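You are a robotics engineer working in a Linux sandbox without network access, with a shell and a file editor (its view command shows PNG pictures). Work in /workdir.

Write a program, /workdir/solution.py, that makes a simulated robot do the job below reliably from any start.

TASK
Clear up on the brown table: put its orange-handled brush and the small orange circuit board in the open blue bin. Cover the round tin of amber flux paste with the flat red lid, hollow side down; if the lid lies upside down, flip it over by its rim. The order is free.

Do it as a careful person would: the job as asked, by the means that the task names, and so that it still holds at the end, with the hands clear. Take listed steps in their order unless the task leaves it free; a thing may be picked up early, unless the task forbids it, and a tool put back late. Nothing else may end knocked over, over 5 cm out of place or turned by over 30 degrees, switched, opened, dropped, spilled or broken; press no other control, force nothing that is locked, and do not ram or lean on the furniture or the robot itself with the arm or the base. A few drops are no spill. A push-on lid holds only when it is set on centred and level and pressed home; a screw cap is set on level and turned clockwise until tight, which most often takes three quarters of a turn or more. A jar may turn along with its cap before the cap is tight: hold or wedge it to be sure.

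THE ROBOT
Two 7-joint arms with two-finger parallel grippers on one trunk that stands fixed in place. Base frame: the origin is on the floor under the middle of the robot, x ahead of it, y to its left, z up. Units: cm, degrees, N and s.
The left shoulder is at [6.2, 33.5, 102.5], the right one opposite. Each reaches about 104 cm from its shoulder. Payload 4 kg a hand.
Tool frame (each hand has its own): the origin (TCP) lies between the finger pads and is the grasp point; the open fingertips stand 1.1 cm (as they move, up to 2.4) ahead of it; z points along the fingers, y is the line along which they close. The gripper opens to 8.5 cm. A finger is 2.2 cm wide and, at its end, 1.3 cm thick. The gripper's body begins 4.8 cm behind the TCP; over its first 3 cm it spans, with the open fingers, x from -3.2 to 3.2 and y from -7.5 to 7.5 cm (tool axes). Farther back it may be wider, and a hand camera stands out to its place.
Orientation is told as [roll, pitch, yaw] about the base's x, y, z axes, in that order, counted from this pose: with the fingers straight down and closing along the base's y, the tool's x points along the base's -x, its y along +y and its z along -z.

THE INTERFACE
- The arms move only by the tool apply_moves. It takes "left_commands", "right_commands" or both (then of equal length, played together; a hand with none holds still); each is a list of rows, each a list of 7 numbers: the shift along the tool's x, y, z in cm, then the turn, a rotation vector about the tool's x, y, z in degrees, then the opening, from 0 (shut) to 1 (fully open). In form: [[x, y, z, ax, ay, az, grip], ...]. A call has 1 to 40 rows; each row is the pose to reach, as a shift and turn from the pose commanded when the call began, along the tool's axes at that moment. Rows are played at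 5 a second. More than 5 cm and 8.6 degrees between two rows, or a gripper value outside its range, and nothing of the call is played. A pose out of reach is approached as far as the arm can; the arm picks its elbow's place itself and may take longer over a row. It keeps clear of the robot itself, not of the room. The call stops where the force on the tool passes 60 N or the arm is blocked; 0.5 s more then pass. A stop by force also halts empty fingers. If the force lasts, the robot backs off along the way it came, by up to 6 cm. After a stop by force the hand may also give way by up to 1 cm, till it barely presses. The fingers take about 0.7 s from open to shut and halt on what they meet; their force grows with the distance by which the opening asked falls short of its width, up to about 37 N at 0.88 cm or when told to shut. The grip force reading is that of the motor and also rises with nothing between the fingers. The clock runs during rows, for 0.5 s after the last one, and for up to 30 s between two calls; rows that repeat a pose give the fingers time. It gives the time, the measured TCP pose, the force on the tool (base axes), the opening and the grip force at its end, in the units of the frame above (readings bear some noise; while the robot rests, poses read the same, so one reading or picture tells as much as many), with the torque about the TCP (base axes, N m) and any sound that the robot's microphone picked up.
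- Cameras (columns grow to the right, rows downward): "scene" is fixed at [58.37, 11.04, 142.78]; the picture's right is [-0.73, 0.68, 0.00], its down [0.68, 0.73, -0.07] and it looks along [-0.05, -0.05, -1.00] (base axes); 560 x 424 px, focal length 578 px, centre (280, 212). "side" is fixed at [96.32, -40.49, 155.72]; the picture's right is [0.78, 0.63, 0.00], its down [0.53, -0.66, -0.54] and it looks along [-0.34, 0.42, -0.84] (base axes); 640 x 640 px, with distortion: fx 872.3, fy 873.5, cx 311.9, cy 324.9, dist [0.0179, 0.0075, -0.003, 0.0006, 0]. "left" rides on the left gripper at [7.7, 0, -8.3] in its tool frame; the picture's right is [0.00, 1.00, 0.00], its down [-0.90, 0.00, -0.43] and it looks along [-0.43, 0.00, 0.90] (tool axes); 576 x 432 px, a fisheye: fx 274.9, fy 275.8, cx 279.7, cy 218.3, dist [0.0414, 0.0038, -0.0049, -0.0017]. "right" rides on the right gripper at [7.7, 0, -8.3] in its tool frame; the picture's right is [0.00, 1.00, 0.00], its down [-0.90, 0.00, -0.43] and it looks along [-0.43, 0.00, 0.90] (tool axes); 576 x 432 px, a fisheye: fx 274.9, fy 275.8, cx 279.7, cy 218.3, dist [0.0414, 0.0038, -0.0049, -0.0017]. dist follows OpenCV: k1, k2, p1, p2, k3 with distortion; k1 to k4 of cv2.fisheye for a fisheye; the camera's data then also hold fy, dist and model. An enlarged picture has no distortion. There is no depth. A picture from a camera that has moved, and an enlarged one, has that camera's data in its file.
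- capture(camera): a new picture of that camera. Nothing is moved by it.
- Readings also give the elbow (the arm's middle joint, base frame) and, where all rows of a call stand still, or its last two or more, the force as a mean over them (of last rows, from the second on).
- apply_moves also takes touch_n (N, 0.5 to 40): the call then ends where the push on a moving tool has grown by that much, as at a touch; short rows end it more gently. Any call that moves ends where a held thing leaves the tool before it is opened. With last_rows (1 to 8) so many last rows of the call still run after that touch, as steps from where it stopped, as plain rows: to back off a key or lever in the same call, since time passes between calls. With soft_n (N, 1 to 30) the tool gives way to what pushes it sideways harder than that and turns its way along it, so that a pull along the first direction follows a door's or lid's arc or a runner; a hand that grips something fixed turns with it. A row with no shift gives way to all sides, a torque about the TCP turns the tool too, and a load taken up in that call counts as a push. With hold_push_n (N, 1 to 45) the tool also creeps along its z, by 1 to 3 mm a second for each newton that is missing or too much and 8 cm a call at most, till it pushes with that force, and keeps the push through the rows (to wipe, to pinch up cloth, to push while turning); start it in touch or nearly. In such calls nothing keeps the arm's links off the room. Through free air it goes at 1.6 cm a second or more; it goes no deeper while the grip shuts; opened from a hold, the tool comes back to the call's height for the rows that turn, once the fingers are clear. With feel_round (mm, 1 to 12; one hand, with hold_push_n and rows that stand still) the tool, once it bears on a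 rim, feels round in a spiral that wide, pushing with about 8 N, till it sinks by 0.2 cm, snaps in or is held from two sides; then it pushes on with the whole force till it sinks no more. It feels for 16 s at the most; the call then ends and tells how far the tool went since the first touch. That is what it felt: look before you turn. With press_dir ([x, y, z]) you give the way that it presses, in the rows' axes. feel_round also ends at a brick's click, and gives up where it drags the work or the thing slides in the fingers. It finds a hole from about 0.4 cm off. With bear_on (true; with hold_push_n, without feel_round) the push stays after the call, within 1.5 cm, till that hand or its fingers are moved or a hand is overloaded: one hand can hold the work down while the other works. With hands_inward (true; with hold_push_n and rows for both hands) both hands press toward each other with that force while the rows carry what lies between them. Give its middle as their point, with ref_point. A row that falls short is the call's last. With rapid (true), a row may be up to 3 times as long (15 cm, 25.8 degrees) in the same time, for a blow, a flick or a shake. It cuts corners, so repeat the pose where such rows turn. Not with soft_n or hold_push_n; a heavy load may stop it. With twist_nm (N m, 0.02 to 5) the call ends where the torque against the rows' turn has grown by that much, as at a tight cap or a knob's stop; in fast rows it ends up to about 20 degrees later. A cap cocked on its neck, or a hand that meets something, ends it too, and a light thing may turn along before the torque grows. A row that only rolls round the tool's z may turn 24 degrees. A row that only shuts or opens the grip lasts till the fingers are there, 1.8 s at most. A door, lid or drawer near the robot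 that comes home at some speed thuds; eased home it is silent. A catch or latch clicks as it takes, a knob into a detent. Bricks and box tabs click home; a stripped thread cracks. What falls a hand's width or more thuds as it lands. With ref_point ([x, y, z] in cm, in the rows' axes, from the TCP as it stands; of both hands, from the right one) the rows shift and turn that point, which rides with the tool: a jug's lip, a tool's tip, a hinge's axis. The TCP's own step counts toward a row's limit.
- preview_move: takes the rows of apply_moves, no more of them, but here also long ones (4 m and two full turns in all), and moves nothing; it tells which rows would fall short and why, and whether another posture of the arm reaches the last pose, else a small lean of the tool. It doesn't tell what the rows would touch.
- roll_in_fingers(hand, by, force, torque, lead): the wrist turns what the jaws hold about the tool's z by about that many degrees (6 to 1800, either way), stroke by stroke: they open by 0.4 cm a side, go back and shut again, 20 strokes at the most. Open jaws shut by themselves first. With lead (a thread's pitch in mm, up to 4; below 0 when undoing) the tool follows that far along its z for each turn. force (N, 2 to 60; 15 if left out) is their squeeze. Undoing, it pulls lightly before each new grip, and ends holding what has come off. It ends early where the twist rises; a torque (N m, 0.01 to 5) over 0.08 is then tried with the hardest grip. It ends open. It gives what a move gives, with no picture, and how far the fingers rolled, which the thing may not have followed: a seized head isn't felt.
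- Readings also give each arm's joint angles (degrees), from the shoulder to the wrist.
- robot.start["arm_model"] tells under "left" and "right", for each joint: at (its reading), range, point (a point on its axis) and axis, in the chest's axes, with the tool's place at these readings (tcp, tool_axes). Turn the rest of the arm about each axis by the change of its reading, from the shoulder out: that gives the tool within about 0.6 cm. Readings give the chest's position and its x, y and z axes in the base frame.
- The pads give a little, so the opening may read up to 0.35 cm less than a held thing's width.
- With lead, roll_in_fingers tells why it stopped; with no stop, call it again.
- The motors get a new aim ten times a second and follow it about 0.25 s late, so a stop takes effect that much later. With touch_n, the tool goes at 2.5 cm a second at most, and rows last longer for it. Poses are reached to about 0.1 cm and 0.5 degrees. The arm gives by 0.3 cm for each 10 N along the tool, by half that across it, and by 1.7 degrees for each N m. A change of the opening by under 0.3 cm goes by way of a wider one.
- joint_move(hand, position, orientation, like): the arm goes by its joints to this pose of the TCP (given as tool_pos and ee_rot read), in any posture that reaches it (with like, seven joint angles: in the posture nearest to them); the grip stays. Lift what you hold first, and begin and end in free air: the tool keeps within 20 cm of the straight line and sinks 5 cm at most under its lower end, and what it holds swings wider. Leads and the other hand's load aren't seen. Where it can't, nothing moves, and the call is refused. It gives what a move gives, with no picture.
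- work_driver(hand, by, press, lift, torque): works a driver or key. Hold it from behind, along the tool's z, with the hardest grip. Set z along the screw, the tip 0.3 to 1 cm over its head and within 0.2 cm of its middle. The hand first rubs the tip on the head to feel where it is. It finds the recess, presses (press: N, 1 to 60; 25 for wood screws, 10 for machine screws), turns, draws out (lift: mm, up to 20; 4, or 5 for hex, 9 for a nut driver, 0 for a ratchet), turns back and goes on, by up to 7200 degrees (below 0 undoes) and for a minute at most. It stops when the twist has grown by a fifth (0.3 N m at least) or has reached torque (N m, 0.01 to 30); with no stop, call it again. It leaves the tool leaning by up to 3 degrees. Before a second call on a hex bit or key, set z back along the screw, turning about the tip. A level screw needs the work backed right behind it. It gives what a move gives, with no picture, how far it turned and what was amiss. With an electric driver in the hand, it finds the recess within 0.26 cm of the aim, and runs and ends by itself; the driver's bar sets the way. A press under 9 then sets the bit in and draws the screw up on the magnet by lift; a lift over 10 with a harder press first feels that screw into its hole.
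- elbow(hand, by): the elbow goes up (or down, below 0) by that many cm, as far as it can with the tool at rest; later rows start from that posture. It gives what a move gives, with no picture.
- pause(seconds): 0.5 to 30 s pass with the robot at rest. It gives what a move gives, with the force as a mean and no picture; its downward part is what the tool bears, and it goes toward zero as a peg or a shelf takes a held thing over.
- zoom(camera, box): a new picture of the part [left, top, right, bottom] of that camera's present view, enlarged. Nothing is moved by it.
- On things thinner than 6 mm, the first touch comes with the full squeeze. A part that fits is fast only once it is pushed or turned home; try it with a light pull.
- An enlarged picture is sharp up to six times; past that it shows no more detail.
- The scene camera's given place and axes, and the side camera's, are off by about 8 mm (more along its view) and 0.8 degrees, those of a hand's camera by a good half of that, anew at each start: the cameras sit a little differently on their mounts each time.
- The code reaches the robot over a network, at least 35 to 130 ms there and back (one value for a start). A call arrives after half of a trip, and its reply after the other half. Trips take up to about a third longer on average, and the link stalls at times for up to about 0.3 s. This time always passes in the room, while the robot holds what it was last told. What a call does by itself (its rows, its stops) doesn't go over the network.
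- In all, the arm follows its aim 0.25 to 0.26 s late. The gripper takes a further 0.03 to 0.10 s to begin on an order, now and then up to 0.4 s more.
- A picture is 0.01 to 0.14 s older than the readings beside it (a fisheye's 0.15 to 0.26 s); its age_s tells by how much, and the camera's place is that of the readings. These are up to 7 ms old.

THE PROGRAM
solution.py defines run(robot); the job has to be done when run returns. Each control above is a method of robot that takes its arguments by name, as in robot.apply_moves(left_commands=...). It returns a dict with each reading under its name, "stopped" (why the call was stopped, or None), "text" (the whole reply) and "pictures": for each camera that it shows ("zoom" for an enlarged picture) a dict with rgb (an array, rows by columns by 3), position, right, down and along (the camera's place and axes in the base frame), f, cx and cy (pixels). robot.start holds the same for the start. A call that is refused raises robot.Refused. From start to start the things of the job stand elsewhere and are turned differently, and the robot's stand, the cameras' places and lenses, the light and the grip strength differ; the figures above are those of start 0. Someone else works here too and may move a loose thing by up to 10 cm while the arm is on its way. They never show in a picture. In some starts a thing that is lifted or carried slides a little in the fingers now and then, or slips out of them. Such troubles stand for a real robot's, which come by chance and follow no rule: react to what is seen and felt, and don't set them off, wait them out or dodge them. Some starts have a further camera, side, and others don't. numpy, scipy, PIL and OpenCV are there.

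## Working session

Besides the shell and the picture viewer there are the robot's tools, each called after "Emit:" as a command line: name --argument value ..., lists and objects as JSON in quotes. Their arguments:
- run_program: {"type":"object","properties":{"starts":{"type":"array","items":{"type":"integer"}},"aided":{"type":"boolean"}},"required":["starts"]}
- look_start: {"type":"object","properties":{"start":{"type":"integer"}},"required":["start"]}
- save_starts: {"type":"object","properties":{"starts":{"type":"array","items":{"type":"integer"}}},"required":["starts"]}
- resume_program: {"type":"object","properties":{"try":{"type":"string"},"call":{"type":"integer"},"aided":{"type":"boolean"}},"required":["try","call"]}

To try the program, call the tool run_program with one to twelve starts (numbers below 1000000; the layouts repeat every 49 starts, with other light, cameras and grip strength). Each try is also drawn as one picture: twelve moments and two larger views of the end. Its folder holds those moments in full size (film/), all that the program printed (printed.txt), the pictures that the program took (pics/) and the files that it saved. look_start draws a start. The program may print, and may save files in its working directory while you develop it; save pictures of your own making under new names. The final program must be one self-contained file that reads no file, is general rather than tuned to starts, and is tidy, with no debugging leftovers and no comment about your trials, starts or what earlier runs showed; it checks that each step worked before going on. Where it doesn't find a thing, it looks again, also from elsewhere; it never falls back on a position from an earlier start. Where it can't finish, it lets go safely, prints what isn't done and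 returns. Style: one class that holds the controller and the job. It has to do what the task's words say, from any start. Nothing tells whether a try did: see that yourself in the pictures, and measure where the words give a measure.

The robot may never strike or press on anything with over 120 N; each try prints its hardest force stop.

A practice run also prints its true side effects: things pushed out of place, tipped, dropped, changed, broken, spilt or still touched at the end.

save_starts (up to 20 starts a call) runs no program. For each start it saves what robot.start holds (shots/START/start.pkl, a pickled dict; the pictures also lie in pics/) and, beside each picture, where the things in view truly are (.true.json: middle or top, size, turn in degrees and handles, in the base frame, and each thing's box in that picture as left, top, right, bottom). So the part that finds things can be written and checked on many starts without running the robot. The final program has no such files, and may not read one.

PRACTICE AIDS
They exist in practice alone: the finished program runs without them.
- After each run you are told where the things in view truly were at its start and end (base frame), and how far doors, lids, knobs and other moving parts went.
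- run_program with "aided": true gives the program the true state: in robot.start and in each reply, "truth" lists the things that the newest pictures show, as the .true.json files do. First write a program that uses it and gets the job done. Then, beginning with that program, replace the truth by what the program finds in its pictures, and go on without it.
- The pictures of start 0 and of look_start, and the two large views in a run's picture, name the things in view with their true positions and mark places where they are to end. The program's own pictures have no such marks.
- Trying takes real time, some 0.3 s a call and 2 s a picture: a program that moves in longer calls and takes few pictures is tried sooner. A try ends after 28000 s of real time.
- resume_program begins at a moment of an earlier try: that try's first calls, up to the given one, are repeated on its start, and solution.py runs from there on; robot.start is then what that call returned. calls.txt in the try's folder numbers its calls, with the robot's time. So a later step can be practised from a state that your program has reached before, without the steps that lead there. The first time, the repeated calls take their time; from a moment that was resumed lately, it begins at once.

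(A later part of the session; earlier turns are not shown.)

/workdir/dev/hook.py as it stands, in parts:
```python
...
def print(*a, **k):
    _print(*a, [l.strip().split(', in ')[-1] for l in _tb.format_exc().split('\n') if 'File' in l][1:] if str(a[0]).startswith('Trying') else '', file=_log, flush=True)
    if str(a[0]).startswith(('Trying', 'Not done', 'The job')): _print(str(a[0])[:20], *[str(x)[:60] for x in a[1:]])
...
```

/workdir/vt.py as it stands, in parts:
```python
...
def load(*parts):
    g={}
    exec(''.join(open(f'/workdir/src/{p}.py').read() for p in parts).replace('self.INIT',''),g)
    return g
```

View /workdir/runs/050_start409/film.png

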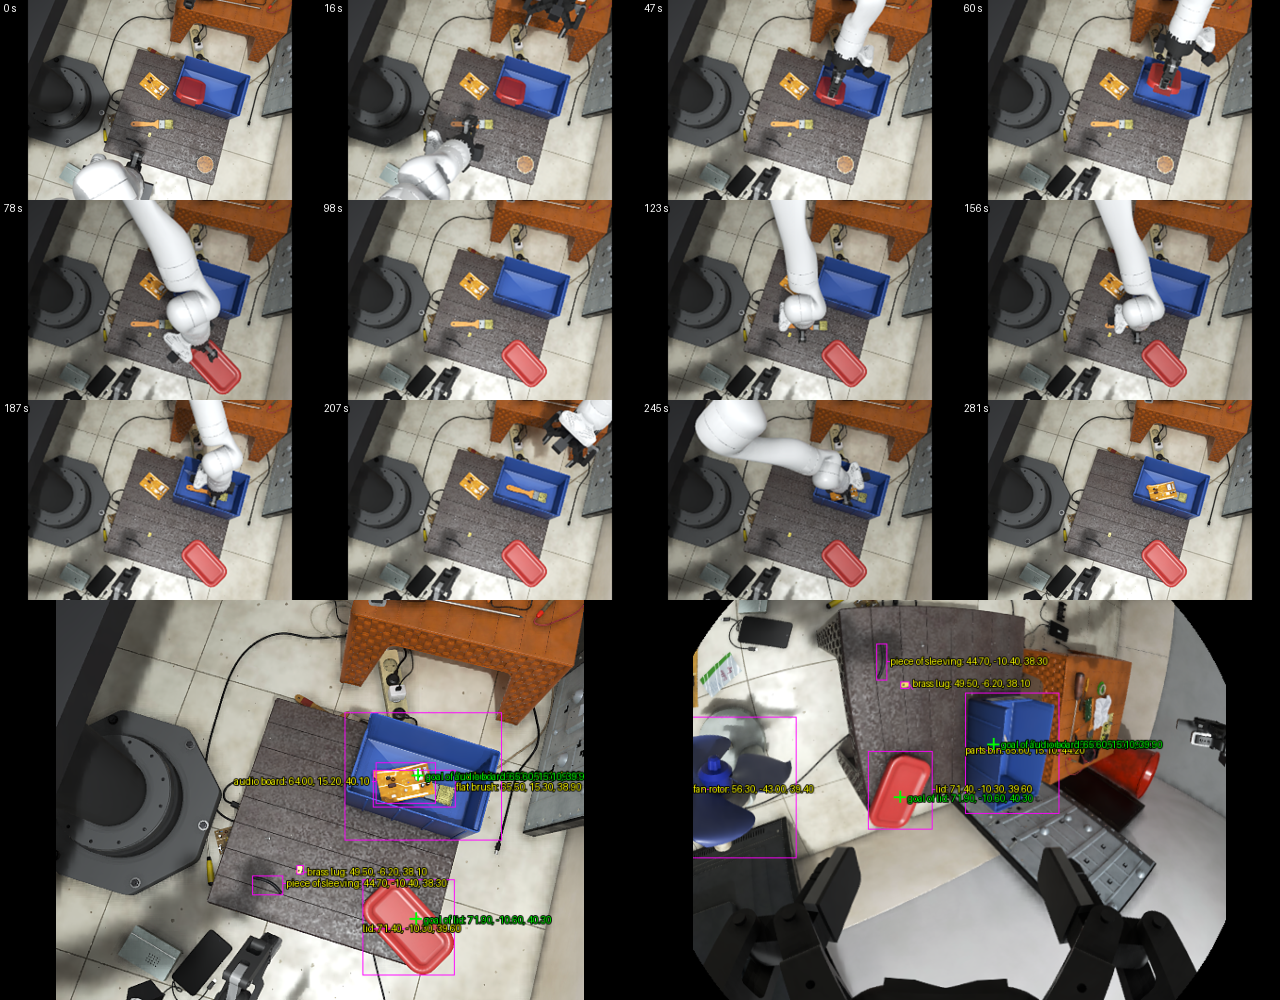

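```bash
cd /workdir && python3 - <<'E'
from PIL import Image, ImageDraw
import glob
ds=sorted(glob.glob('runs/050_start*'))
W=Image.new('RGB',(4*400,3*303))
for i,d in enumerate(ds):
    f=sorted(glob.glob(d+'/film/*.png'))[-1]
    im=Image.open(f).convert('RGB').resize((400,303))
    ImageDraw.Draw(im).text((4,4),d[-3:],fill=(255,255,0))
    W.paste(im,((i%4)*400,(i//4)*303))
W.save('v1.png')
E
ls runs/050_start404/pics | tail -12; ls runs/050_start409/pics | tail -8; sed -n 285,305p solution.py; ls shots | head -3; python3 - <<'E'
import json,glob
f=sorted(glob.glob('/workdir/shots/*/**/*scene*.true.json',recursive=True))[0]
print(f); 
for t in json.load(open(f)) if isinstance(json.load(open(f)),list) else json.load(open(f)).items():
    s=str(t)
    if 'lid' in s or 'tin' in s: print(s[:900])
E
```

```text
177_zoom.json
177_zoom.png
179_zoom.json
179_zoom.png
180_zoom.json
180_zoom.png
191_zoom.json
191_zoom.png
192_zoom.json
192_zoom.png
199_zoom.json
199_zoom.png
167_zoom.json
167_zoom.png
180_zoom.json
180_zoom.png
181_zoom.json
181_zoom.png
188_zoom.json
188_zoom.png
def arm_balls(tool, opening, elbow):
    """Balls on all of an arm that may hide something from a camera, in the base frame."""
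    links = np.vstack([balls(1.0, (0,), (-6.7, 6.7), np.arange(-9, -3.5)), balls(1.0, (0,), (-5, 5), (-8.6,))])
    forearm = np.linspace(backed(tool, WRIST_BEHIND_TCP)[:3, 3], elbow, 8)
    return np.vstack([placed(tool, np.vstack([hand_balls(opening), links])), as_balls(forearm, 5.5)])


# The lid's frame lies in the middle of its body: x along it, z out of its top. Its top has a raised ring round a
# sunk panel; its hollow side has a thin skirt, and at each end a tab on which it stands.
LID_HALF = np.array([8.5, 4.9, 0.85])
RING_WIDTH, TOP_PANEL, HOLLOW_PANEL, TAB_END = 1.25, 0.48, 0.18, -1.85
LID_SHAPE = np.vstack([rounded_outline(8.52, 4.9, 2.95, -0.82), rounded_outline(8.52, 4.9, 2.95, 0.55),
                       rounded_outline(8.1, 4.48, 2.53, 0.85), combined((-8.55, 8.55), (-2.35, 2.35), (-1.78, 0.3))])
LID_UNDERSIDE = np.vstack([rounded_outline(8.4, 4.8, 2.85, -0.82),
                           combined(np.arange(-5.5, 5.6, 0.5), (-4.8, 4.8), (-0.82,)),
                           combined((-8.5, 8.5), np.linspace(-2.3, 2.3, 9), (TAB_END, -0.82)),
                           combined(np.arange(-7, 7.1, 0.5), np.arange(-3.5, 3.6, 0.5), (HOLLOW_PANEL,))])

# The bin's frame lies in the middle of its foot, with the low wall toward -y. Boxes are (middle, half size).
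BIN_SHAPE = np.vstack([combined((-7.37, 7.37), (-11.62, 11.62), (12.3,)), combined((-6.9, 6.9), (-10.9, 10.9), (0,))])
BIN_HEIGHT, BIN_FLOOR = 12.5, 0.4
0
1
10
/workdir/shots/0/pics/000_scene.true.json
('things', [{'name': 'flat brush', 'centre': [49.1, 2.7, 38.5], 'size': [15.7, 3.4, 1.1], 'yaw': 16.0, 'tilt': 0, 'foot_top_z': [37.9, 39.1], 'box': [265, 143, 320, 225]}, {'name': 'parts bin', 'centre': [66.4, 21.8, 44.2], 'size': [15.0, 23.5, 12.5], 'yaw': -102.0, 'tilt': 0, 'foot_top_z': [38.0, 50.5], 'handles': [[55.2, 24.1, 44.5]], 'box': [213, 258, 389, 419]}, {'name': 'audio board', 'centre': [69.9, 6.4, 38.7], 'size': [6.3, 10.2, 1.4], 'yaw': 82.0, 'tilt': 0, 'foot_top_z': [38.0, 39.4], 'box': [192, 246, 258, 308]}, {'name': 'lid', 'centre': [67.4, 21.6, 39.2], 'size': [17.0, 9.8, 1.7], 'yaw': 12.0, 'tilt': 180, 'foot_top_z': [38.4, 40.1], 'box': [250, 281, 339, 382]}, {'name': 'tin of flux paste', 'centre': [68.7, -7.9, 38.8], 'size': [6.0, 6.0, 1.6], 'yaw': 70.0, 'tilt': 0, 'foot_top_z': [38.0, 39.6], 'box': [157, 196, 192, 231]}, {'name': 'piece of sleeving', 'centre': [44.7, 
```

View /workdir/v1.png

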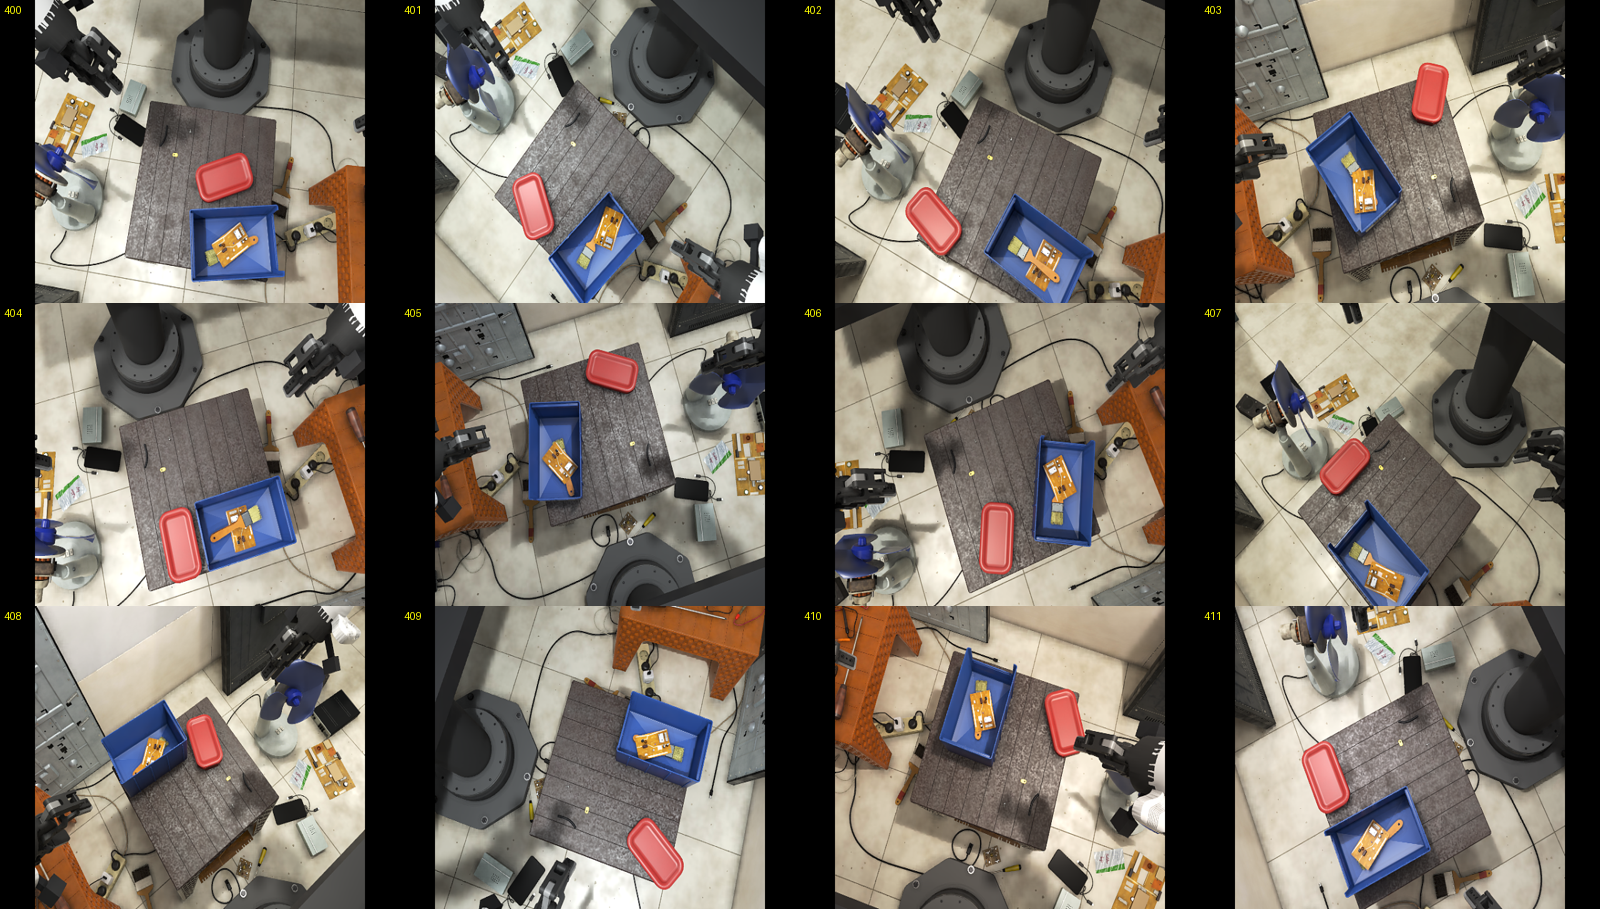

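View /workdir/runs/050_start400/film.png

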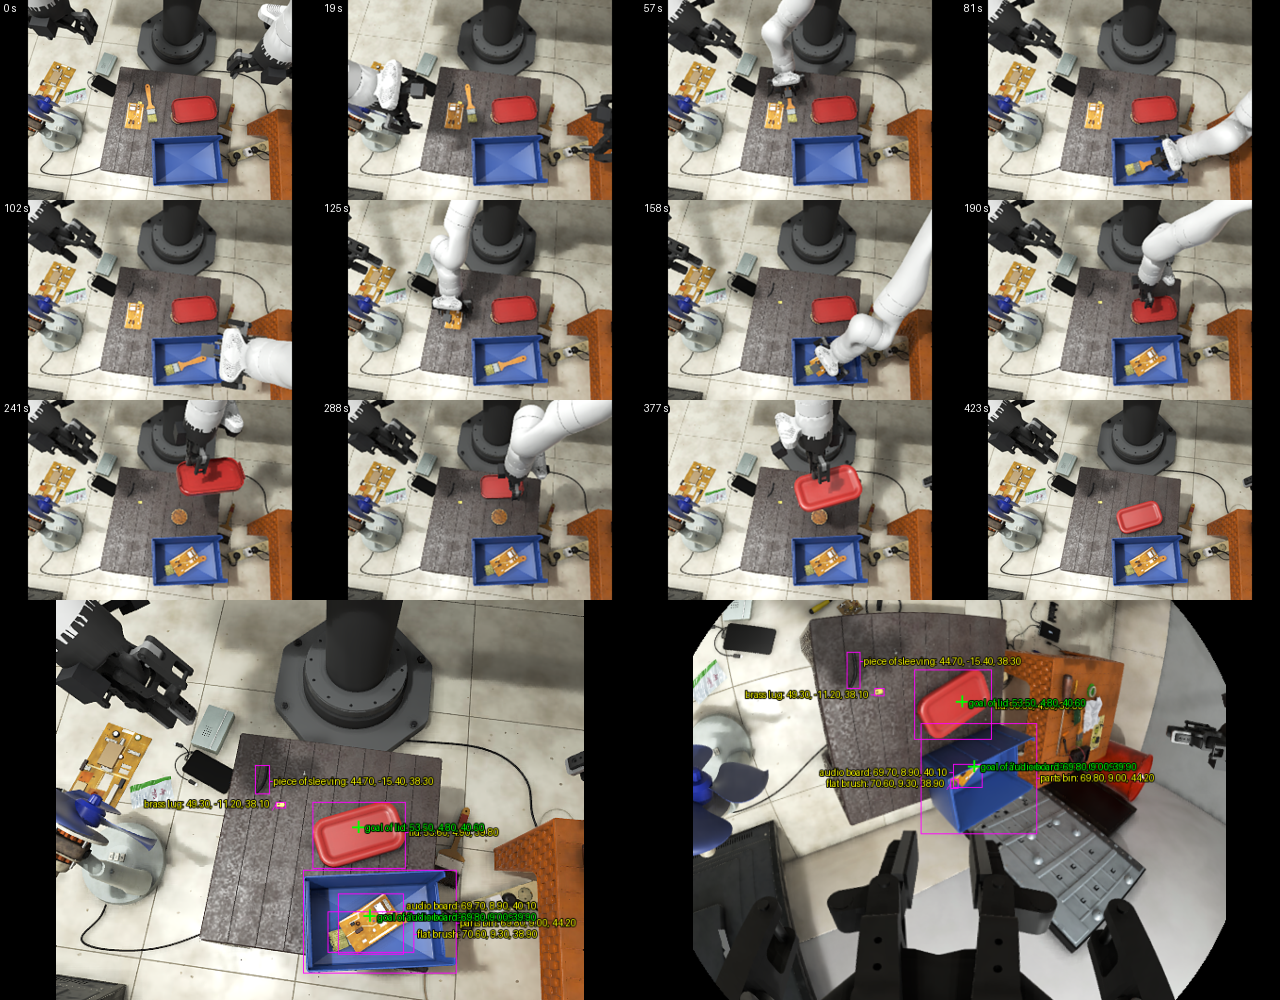

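Emit:
run_program --starts '[412,413,414,415,416,417,418,419,420,421,422,424]'

```text
start 412: the program ran to its end; ended at 381 s after 194 calls; force stops 0; side effects: none; picture: runs/051_start412/film.png
truly, at the start (base frame, cm): flat brush middle [54.1, 2.7, 38.5], turned 16.0 degrees; parts bin middle [73.5, 17.5, 44.2], turned 0.0 degrees; audio board middle [58.7, 13.2, 38.7], turned -75.0 degrees; lid middle [53.8, 18.1, 39.4], turned -114.0 degrees; tin of flux paste middle [68.7, -2.0, 38.8], turned 45.0 degrees; piece of sleeving middle [49.7, -5.4, 38.3]; brass lug middle [54.5, -1.2, 38.1], turned -89.0 degrees; screw middle [47.2, 2.6, 38.3], turned -170.0 degrees
truly, at the end (base frame, cm): flat brush middle [74.3, 17.5, 38.9], turned -93.0 degrees; parts bin middle [73.5, 17.5, 44.2], turned 0.0 degrees; audio board middle [74.6, 14.6, 40.2], turned -149.0 degrees; lid middle [69.0, -1.8, 39.8], turned 162.0 degrees; tin of flux paste middle [68.7, -2.0, 38.8], turned 45.0 degrees; piece of sleeving middle [49.7, -5.4, 38.3]; fan rotor middle [61.3, -38.0, 39.4], turned to -0.0 degrees (shut 0.0, open 360.0)
truly, parts that move: fan rotor turns from 0 (shut) to 360 (open) degrees: -0 at the start, -0 to -0 on the way, -0 at the end; fan head turns from 0 (shut) to 25 (open) degrees: -0 at the start, -0 to -0 on the way, -0 at the end
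Trying again: the board has been moved
The job is done.

start 413: the program ran to its end; ended at 274 s after 163 calls; force stops 0; side effects: none; picture: runs/051_start413/film.png
truly, at the start (base frame, cm): flat brush middle [49.1, -2.3, 38.5], turned 16.0 degrees; parts bin middle [58.3, 16.5, 44.2], turned -107.0 degrees; audio board middle [59.5, -13.5, 38.7], turned 101.0 degrees; lid middle [59.1, 12.9, 46.6], turned -87.0 degrees; tin of flux paste middle [69.9, -9.5, 38.8], turned -85.0 degrees; brass lug middle [49.5, -6.2, 38.1], turned -89.0 degrees; brown table middle [55.9, 4.1, 19.0], turned -90.0 degrees; piece of sleeving middle [44.7, -10.4, 38.3]
truly, at the end (base frame, cm): flat brush middle [58.1, 16.6, 38.9], turned -16.0 degrees; parts bin middle [58.3, 16.5, 44.2], turned -107.0 degrees; audio board middle [55.6, 17.4, 40.1], turned 103.0 degrees; lid middle [70.6, -9.2, 39.8], turned 126.0 degrees; tin of flux paste middle [69.9, -9.5, 38.8], turned -85.0 degrees; piece of sleeving middle [44.7, -10.4, 38.3]; brass lug middle [49.5, -6.2, 38.1], turned -89.0 degrees; fan rotor middle [56.3, -43.0, 39.4], turned to -0.0 degrees (shut 0.0, open 360.0); screw middle [42.2, -2.4, 38.3], turned -170.0 degrees
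truly, parts that move: fan rotor turns from 0 (shut) to 360 (open) degrees: -0 at the start, -0 to -0 on the way, -0 at the end; fan head turns from 0 (shut) to 25 (open) degrees: -0 at the start, -0 to -0 on the way, -0 at the end; small pliers handle turns from 0 (shut) to 30 (open) degrees: 0 at the start, 0 to 0 on the way, 0 at the end
Trying again: the brush has been moved
The job is done.

start 414: the program ran to its end; ended at 369 s after 219 calls; force stops 0; side effects: none; picture: runs/051_start414/film.png
truly, at the start (base frame, cm): flat brush middle [49.1, 2.7, 38.5], turned 16.0 degrees; parts bin middle [62.3, 20.0, 44.2], turned 69.0 degrees; audio board middle [62.1, -2.2, 38.7], turned -180.0 degrees; lid middle [59.4, 17.7, 46.6], turned -81.0 degrees; tin of flux paste middle [72.9, -6.3, 38.8], turned 102.0 degrees; piece of sleeving middle [44.7, -5.4, 38.3]; brass lug middle [49.5, -1.2, 38.1], turned -89.0 degrees; fan rotor middle [56.3, -38.0, 39.4], turned to -0.0 degrees (shut 0.0, open 360.0); screw middle [42.2, 2.6, 38.3], turned -170.0 degrees
truly, at the end (base frame, cm): flat brush middle [63.5, 19.4, 38.9], turned -21.0 degrees; parts bin middle [62.3, 19.9, 44.2], turned 69.0 degrees; audio board middle [60.3, 19.4, 40.1], turned 99.0 degrees; lid middle [73.9, -6.6, 39.5], turned 125.0 degrees; tin of flux paste middle [72.9, -6.3, 38.8], turned 102.0 degrees; fan rotor middle [56.3, -38.0, 39.4], turned to -0.0 degrees (shut 0.0, open 360.0); piece of sleeving middle [44.7, -5.4, 38.3]; brass lug middle [49.5, -1.2, 38.1], turned -89.0 degrees
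truly, parts that move: fan rotor turns from 0 (shut) to 360 (open) degrees: -0 at the start, -0 to -0 on the way, -0 at the end; fan head turns from 0 (shut) to 25 (open) degrees: -0 at the start, -0 to -0 on the way, -0 at the end
Trying again: the lid has left the fingers
Trying again: the lid has left the fingers
Trying again: the board has left the fingers
The job is done.

start 415: the program ran to its end; ended at 244 s after 147 calls; force stops 0; side effects: none; picture: runs/051_start415/film.png
truly, at the start (base frame, cm): flat brush middle [49.1, -7.3, 38.5], turned 16.0 degrees; parts bin middle [63.4, 11.4, 44.2], turned -82.0 degrees; audio board middle [53.7, -17.1, 38.7], turned 97.0 degrees; lid middle [59.9, 8.6, 46.1], turned -82.0 degrees; tin of flux paste middle [67.8, -6.4, 38.8], turned -83.0 degrees; piece of sleeving middle [44.7, -15.4, 38.3]; brass lug middle [49.5, -11.2, 38.1], turned -89.0 degrees
truly, at the end (base frame, cm): flat brush middle [63.2, 11.3, 38.9], turned 8.0 degrees; parts bin middle [63.4, 11.3, 44.2], turned -82.0 degrees; audio board middle [60.3, 10.9, 40.1], turned 128.0 degrees; lid middle [67.9, -6.3, 39.8], turned -120.0 degrees; tin of flux paste middle [67.8, -6.4, 38.8], turned -83.0 degrees; piece of sleeving middle [44.7, -15.4, 38.3]; brass lug middle [49.5, -11.2, 38.1], turned -89.0 degrees; screw middle [42.2, -7.4, 38.3], turned -170.0 degrees
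truly, parts that move: fan rotor turns from 0 (shut) to 360 (open) degrees: -0 at the start, -0 to -0 on the way, -0 at the end; fan head turns from 0 (shut) to 25 (open) degrees: -0 at the start, -0 to -0 on the way, -0 at the end; small pliers handle turns from 0 (shut) to 30 (open) degrees: 0 at the start, 0 to 0 on the way, 0 at the end
The job is done.

start 416: the program ran to its end; ended at 296 s after 170 calls; force stops 0; side effects: none; picture: runs/051_start416/film.png
truly, at the start (base frame, cm): flat brush middle [49.1, -2.3, 38.5], turned 16.0 degrees; parts bin middle [55.4, 18.9, 44.2], turned 93.0 degrees; audio board middle [56.5, -12.8, 38.7], turned -85.0 degrees; lid middle [60.2, 19.7, 44.9], turned 93.0 degrees; tin of flux paste middle [67.8, -1.5, 38.8], turned -69.0 degrees
truly, at the end (base frame, cm): flat brush middle [55.3, 19.0, 38.9], turned 4.0 degrees; parts bin middle [55.4, 19.0, 44.2], turned 94.0 degrees; audio board middle [53.8, 18.8, 40.1], turned -57.0 degrees; lid middle [67.9, -1.4, 39.8], turned -131.0 degrees; tin of flux paste middle [67.8, -1.5, 38.8], turned -69.0 degrees; piece of sleeving middle [44.7, -10.4, 38.3]; brass lug middle [49.5, -6.2, 38.1], turned -89.0 degrees; fan rotor middle [56.3, -43.0, 39.4], turned to -0.0 degrees (shut 0.0, open 360.0)
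truly, parts that move: fan rotor turns from 0 (shut) to 360 (open) degrees: -0 at the start, -0 to -0 on the way, -0 at the end; small pliers handle turns from 0 (shut) to 30 (open) degrees: 0 at the start, 0 to 0 on the way, 0 at the end; fan head turns from 0 (shut) to 25 (open) degrees: -0 at the start, -0 to -0 on the way, -0 at the end
The job is done.

start 417: the program ran to its end; ended at 353 s after 196 calls; force stops 0; side effects: none; picture: runs/051_start417/film.png
truly, at the start (base frame, cm): flat brush middle [54.1, 2.7, 38.5], turned 16.0 degrees; parts bin middle [73.5, 17.5, 44.2], turned 0.0 degrees; audio board middle [47.4, 17.0, 38.7], turned 70.0 degrees; lid middle [55.5, 19.0, 39.9], turned -101.0 degrees; tin of flux paste middle [60.3, 12.4, 38.8], turned -90.0 degrees; piece of sleeving middle [49.7, -5.4, 38.3]; brass lug middle [54.5, -1.2, 38.1], turned -89.0 degrees; screw middle [47.2, 2.6, 38.3], turned -170.0 degrees; fan rotor middle [61.3, -38.0, 39.4], turned to -0.0 degrees (shut 0.0, open 360.0)
truly, at the end (base frame, cm): flat brush middle [73.6, 16.2, 38.9], turned -60.0 degrees; parts bin middle [73.5, 17.5, 44.2], turned 0.0 degrees; audio board middle [73.3, 14.8, 40.1], turned 46.0 degrees; lid middle [60.4, 12.5, 39.8], turned -89.0 degrees; tin of flux paste middle [60.3, 12.4, 38.8], turned -90.0 degrees; piece of sleeving middle [49.7, -5.4, 38.3]; fan rotor middle [61.3, -38.0, 39.4], turned to -0.0 degrees (shut 0.0, open 360.0); brass lug middle [54.5, -1.2, 38.1], turned -89.0 degrees
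truly, parts that move: fan rotor turns from 0 (shut) to 360 (open) degrees: -0 at the start, -0 to -0 on the way, -0 at the end; fan head turns from 0 (shut) to 25 (open) degrees: -0 at the start, -0 to -0 on the way, -0 at the end; small pliers handle turns from 0 (shut) to 30 (open) degrees: 0 at the start, 0 to 0 on the way, 0 at the end
Trying again: the brush has left the fingers
The job is done.

start 418: the program ran to its end; ended at 275 s after 150 calls; force stops 0; side effects: none; picture: runs/051_start418/film.png
truly, at the start (base frame, cm): flat brush middle [49.1, -2.3, 38.5], turned 16.0 degrees; parts bin middle [66.4, 14.7, 44.2], turned 88.0 degrees; audio board middle [55.1, -7.5, 38.7], turned -89.0 degrees; lid middle [59.3, 12.5, 51.3], turned -90.0 degrees; tin of flux paste middle [69.6, -11.3, 38.8], turned -71.0 degrees; piece of sleeving middle [44.7, -10.4, 38.3]; brass lug middle [49.5, -6.2, 38.1], turned -89.0 degrees
truly, at the end (base frame, cm): flat brush middle [66.6, 15.5, 38.9], turned 14.0 degrees; parts bin middle [66.4, 14.7, 44.2], turned 88.0 degrees; audio board middle [64.7, 14.6, 40.1], turned -62.0 degrees; lid middle [69.7, -11.4, 39.6], turned -114.0 degrees; tin of flux paste middle [69.6, -11.3, 38.8], turned -71.0 degrees; piece of sleeving middle [44.7, -10.4, 38.3]; brass lug middle [49.3, -6.2, 38.1], turned -89.0 degrees
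truly, parts that move: fan rotor turns from 0 (shut) to 360 (open) degrees: -0 at the start, -0 to -0 on the way, -0 at the end; fan head turns from 0 (shut) to 25 (open) degrees: -0 at the start, -0 to -0 on the way, -0 at the end
The job is done.

start 419: the program ran to its end; ended at 579 s after 388 calls; force stops 0; side effects: none; picture: runs/051_start419/film.png
truly, at the start (base frame, cm): flat brush middle [49.1, -7.3, 38.5], turned 16.0 degrees; parts bin middle [64.7, 8.6, 44.2], turned 108.0 degrees; audio board middle [55.1, -12.5, 38.7], turned -89.0 degrees; lid middle [59.2, 7.6, 51.8], turned -90.0 degrees; tin of flux paste middle [67.5, -16.3, 38.8], turned 12.0 degrees; piece of sleeving middle [44.7, -15.4, 38.3]; brass lug middle [49.5, -11.2, 38.1], turned -89.0 degrees; screw middle [42.2, -7.3, 38.3], turned -170.0 degrees
truly, at the end (base frame, cm): flat brush middle [64.6, 8.7, 38.9], turned 18.0 degrees; parts bin middle [64.7, 8.6, 44.2], turned 108.0 degrees; audio board middle [71.3, -2.3, 38.7], turned -79.0 degrees; lid middle [67.5, -16.4, 39.6], turned -90.0 degrees; tin of flux paste middle [67.5, -16.3, 38.8], turned 12.0 degrees; piece of sleeving middle [44.7, -15.4, 38.3]; brass lug middle [49.2, -11.3, 38.1], turned -89.0 degrees; screw middle [42.2, -7.3, 38.3], turned -170.0 degrees
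truly, parts that move: fan rotor turns from 0 (shut) to 360 (open) degrees: -0 at the start, -0 to -0 on the way, -0 at the end; fan head turns from 0 (shut) to 25 (open) degrees: -0 at the start, -0 to -0 on the way, -0 at the end
Trying again: the board has left the fingers
Trying again: no hand gets to the board
Trying again: no hand gets to the board
Trying again: no hand gets to the board
Trying again: no hand gets to the board
Trying again: no hand gets to the board
Trying again: no hand gets to the board
Trying again: no hand gets to the board
Trying again: no hand gets to the board
Trying again: no hand gets to the board
Trying again: no hand gets to the board
Trying again: no hand gets to the board
Trying again: no hand gets to the board
Trying again: no hand gets to the board
Trying again: no hand gets to the board
Trying again: no hand gets to the board
Trying again: no hand gets to the board
Trying again: no hand gets to the board
Trying again: no hand gets to the board
Trying again: no hand gets to the board
Trying again: no hand gets to the board
Trying again: no hand gets to the board
Trying again: no hand gets to the board
Trying again: no hand gets to the board
Trying again: no hand gets to the board
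Not done: the board is not seen in the bin

start 420: the program ran to its end; ended at 266 s after 170 calls; force stops 0; side effects: none; picture: runs/051_start420/film.png
truly, at the start (base frame, cm): flat brush middle [49.1, 2.7, 38.5], turned 16.0 degrees; parts bin middle [64.3, 21.4, 44.2], turned 74.0 degrees; audio board middle [40.7, 14.3, 38.7], turned -153.0 degrees; lid middle [57.5, 19.2, 46.7], turned -106.0 degrees; tin of flux paste middle [62.9, -5.1, 38.8], turned -115.0 degrees; piece of sleeving middle [44.7, -5.4, 38.3]; brass lug middle [49.5, -1.2, 38.1], turned -89.0 degrees
truly, at the end (base frame, cm): flat brush middle [65.6, 20.9, 38.9], turned -17.0 degrees; parts bin middle [64.3, 21.4, 44.2], turned 74.0 degrees; audio board middle [62.7, 21.6, 40.1], turned -76.0 degrees; lid middle [62.9, -5.2, 39.8], turned -156.0 degrees; tin of flux paste middle [62.9, -5.1, 38.8], turned -115.0 degrees; fan rotor middle [56.3, -38.0, 39.4], turned to -0.0 degrees (shut 0.0, open 360.0); piece of sleeving middle [44.7, -5.4, 38.3]; brass lug middle [49.5, -1.2, 38.1], turned -89.0 degrees
truly, parts that move: fan rotor turns from 0 (shut) to 360 (open) degrees: -0 at the start, -0 to -0 on the way, -0 at the end; fan head turns from 0 (shut) to 25 (open) degrees: -0 at the start, -0 to -0 on the way, -0 at the end; small pliers handle turns from 0 (shut) to 30 (open) degrees: 0 at the start, 0 to 0 on the way, 0 at the end
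Trying again: the left hand did not arrive (None)
The job is done.

start 421: the program ran to its end; ended at 296 s after 171 calls; force stops 0; side effects: none; picture: runs/051_start421/film.png
truly, at the start (base frame, cm): flat brush middle [49.1, -2.3, 38.5], turned 16.0 degrees; parts bin middle [68.5, 12.5, 44.2], turned 0.0 degrees; audio board middle [51.0, 9.0, 38.7], turned -85.0 degrees; lid middle [51.6, 12.6, 39.6], turned -90.0 degrees; tin of flux paste middle [65.4, -5.6, 38.8], turned 76.0 degrees; piece of sleeving middle [44.7, -10.4, 38.3]; brass lug middle [49.5, -6.2, 38.1], turned -89.0 degrees
truly, at the end (base frame, cm): flat brush middle [68.6, 12.1, 38.9], turned 106.0 degrees; parts bin middle [68.5, 12.5, 44.2], turned 0.0 degrees; audio board middle [68.4, 10.8, 40.1], turned -149.0 degrees; lid middle [65.7, -5.4, 39.8], turned 180.0 degrees; tin of flux paste middle [65.4, -5.6, 38.8], turned 76.0 degrees; piece of sleeving middle [44.7, -10.4, 38.3]; brass lug middle [49.5, -6.2, 38.1], turned -89.0 degrees; fan rotor middle [56.3, -43.0, 39.4], turned to -0.0 degrees (shut 0.0, open 360.0); screw middle [42.2, -2.4, 38.3], turned -170.0 degrees
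truly, parts that move: fan rotor turns from 0 (shut) to 360 (open) degrees: -0 at the start, -0 to -0 on the way, -0 at the end; fan head turns from 0 (shut) to 25 (open) degrees: -0 at the start, -0 to -0 on the way, -0 at the end
Trying again: the right hand did not arrive (None)
The job is done.

start 422: the program ran to its end; ended at 311 s after 169 calls; force stops 0; side effects: none; picture: runs/051_start422/film.png
truly, at the start (base frame, cm): flat brush middle [49.1, 2.7, 38.5], turned 16.0 degrees; parts bin middle [68.9, 13.8, 44.2], turned 5.0 degrees; audio board middle [50.9, 18.6, 38.7], turned 13.0 degrees; lid middle [52.6, 21.2, 39.6], turned -85.0 degrees; tin of flux paste middle [65.6, -5.1, 38.8], turned -67.0 degrees; brass lug middle [49.5, -1.2, 38.1], turned -89.0 degrees; piece of sleeving middle [44.7, -5.4, 38.3]; screw middle [42.2, 2.7, 38.3], turned -170.0 degrees; fan rotor middle [56.3, -38.0, 39.4], turned to -0.0 degrees (shut 0.0, open 360.0)
truly, at the end (base frame, cm): flat brush middle [68.0, 13.4, 38.9], turned 110.0 degrees; parts bin middle [68.9, 13.8, 44.2], turned 5.0 degrees; audio board middle [69.9, 15.5, 40.0], turned 96.0 degrees; lid middle [65.9, -5.1, 39.8], turned -180.0 degrees; tin of flux paste middle [65.6, -5.1, 38.8], turned -67.0 degrees; fan rotor middle [56.3, -38.0, 39.4], turned to -0.0 degrees (shut 0.0, open 360.0); piece of sleeving middle [44.7, -5.4, 38.3]; brass lug middle [49.5, -1.2, 38.1], turned -89.0 degrees
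truly, parts that move: fan rotor turns from 0 (shut) to 360 (open) degrees: -0 at the start, -0 to -0 on the way, -0 at the end; fan head turns from 0 (shut) to 25 (open) degrees: -0 at the start, -0 to -0 on the way, -0 at the end
The job is done.

start 424: the program ran to its end; ended at 344 s after 192 calls; force stops 0; side effects: none; picture: runs/051_start424/film.png
truly, at the start (base frame, cm): flat brush middle [49.1, -7.3, 38.5], turned 16.0 degrees; parts bin middle [61.2, 11.2, 44.2], turned 64.0 degrees; audio board middle [55.1, -12.5, 38.7], turned -89.0 degrees; lid middle [61.4, 7.0, 46.5], turned -63.0 degrees; tin of flux paste middle [71.4, -18.3, 38.8], turned -98.0 degrees; fan rotor middle [56.3, -48.0, 39.4], turned to -0.0 degrees (shut 0.0, open 360.0); piece of sleeving middle [44.7, -15.4, 38.3]; brass lug middle [49.5, -11.2, 38.1], turned -89.0 degrees; fan head middle [63.5, -50.5, 37.3], turned to -0.0 degrees (shut 0.0, open 25.0); screw middle [42.2, -7.3, 38.3], turned -170.0 degrees
truly, at the end (base frame, cm): flat brush middle [61.3, 11.6, 38.9], turned -11.0 degrees; parts bin middle [61.1, 11.0, 44.2], turned 64.0 degrees; audio board middle [59.7, 11.5, 40.1], turned -73.0 degrees; lid middle [71.5, -18.1, 39.6], turned -60.0 degrees; tin of flux paste middle [71.4, -18.3, 38.8], turned -98.0 degrees; piece of sleeving middle [44.7, -15.4, 38.3]; brass lug middle [49.2, -11.2, 38.1], turned -90.0 degrees; screw middle [42.2, -7.3, 38.3], turned -170.0 degrees
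truly, parts that move: fan rotor turns from 0 (shut) to 360 (open) degrees: -0 at the start, -0 to -0 on the way, -0 at the end; fan head turns from 0 (shut) to 25 (open) degrees: -0 at the start, -0 to -0 on the way, -0 at the end; small pliers handle turns from 0 (shut) to 30 (open) degrees: 0 at the start, 0 to 0 on the way, 0 at the end
The job is done.
```

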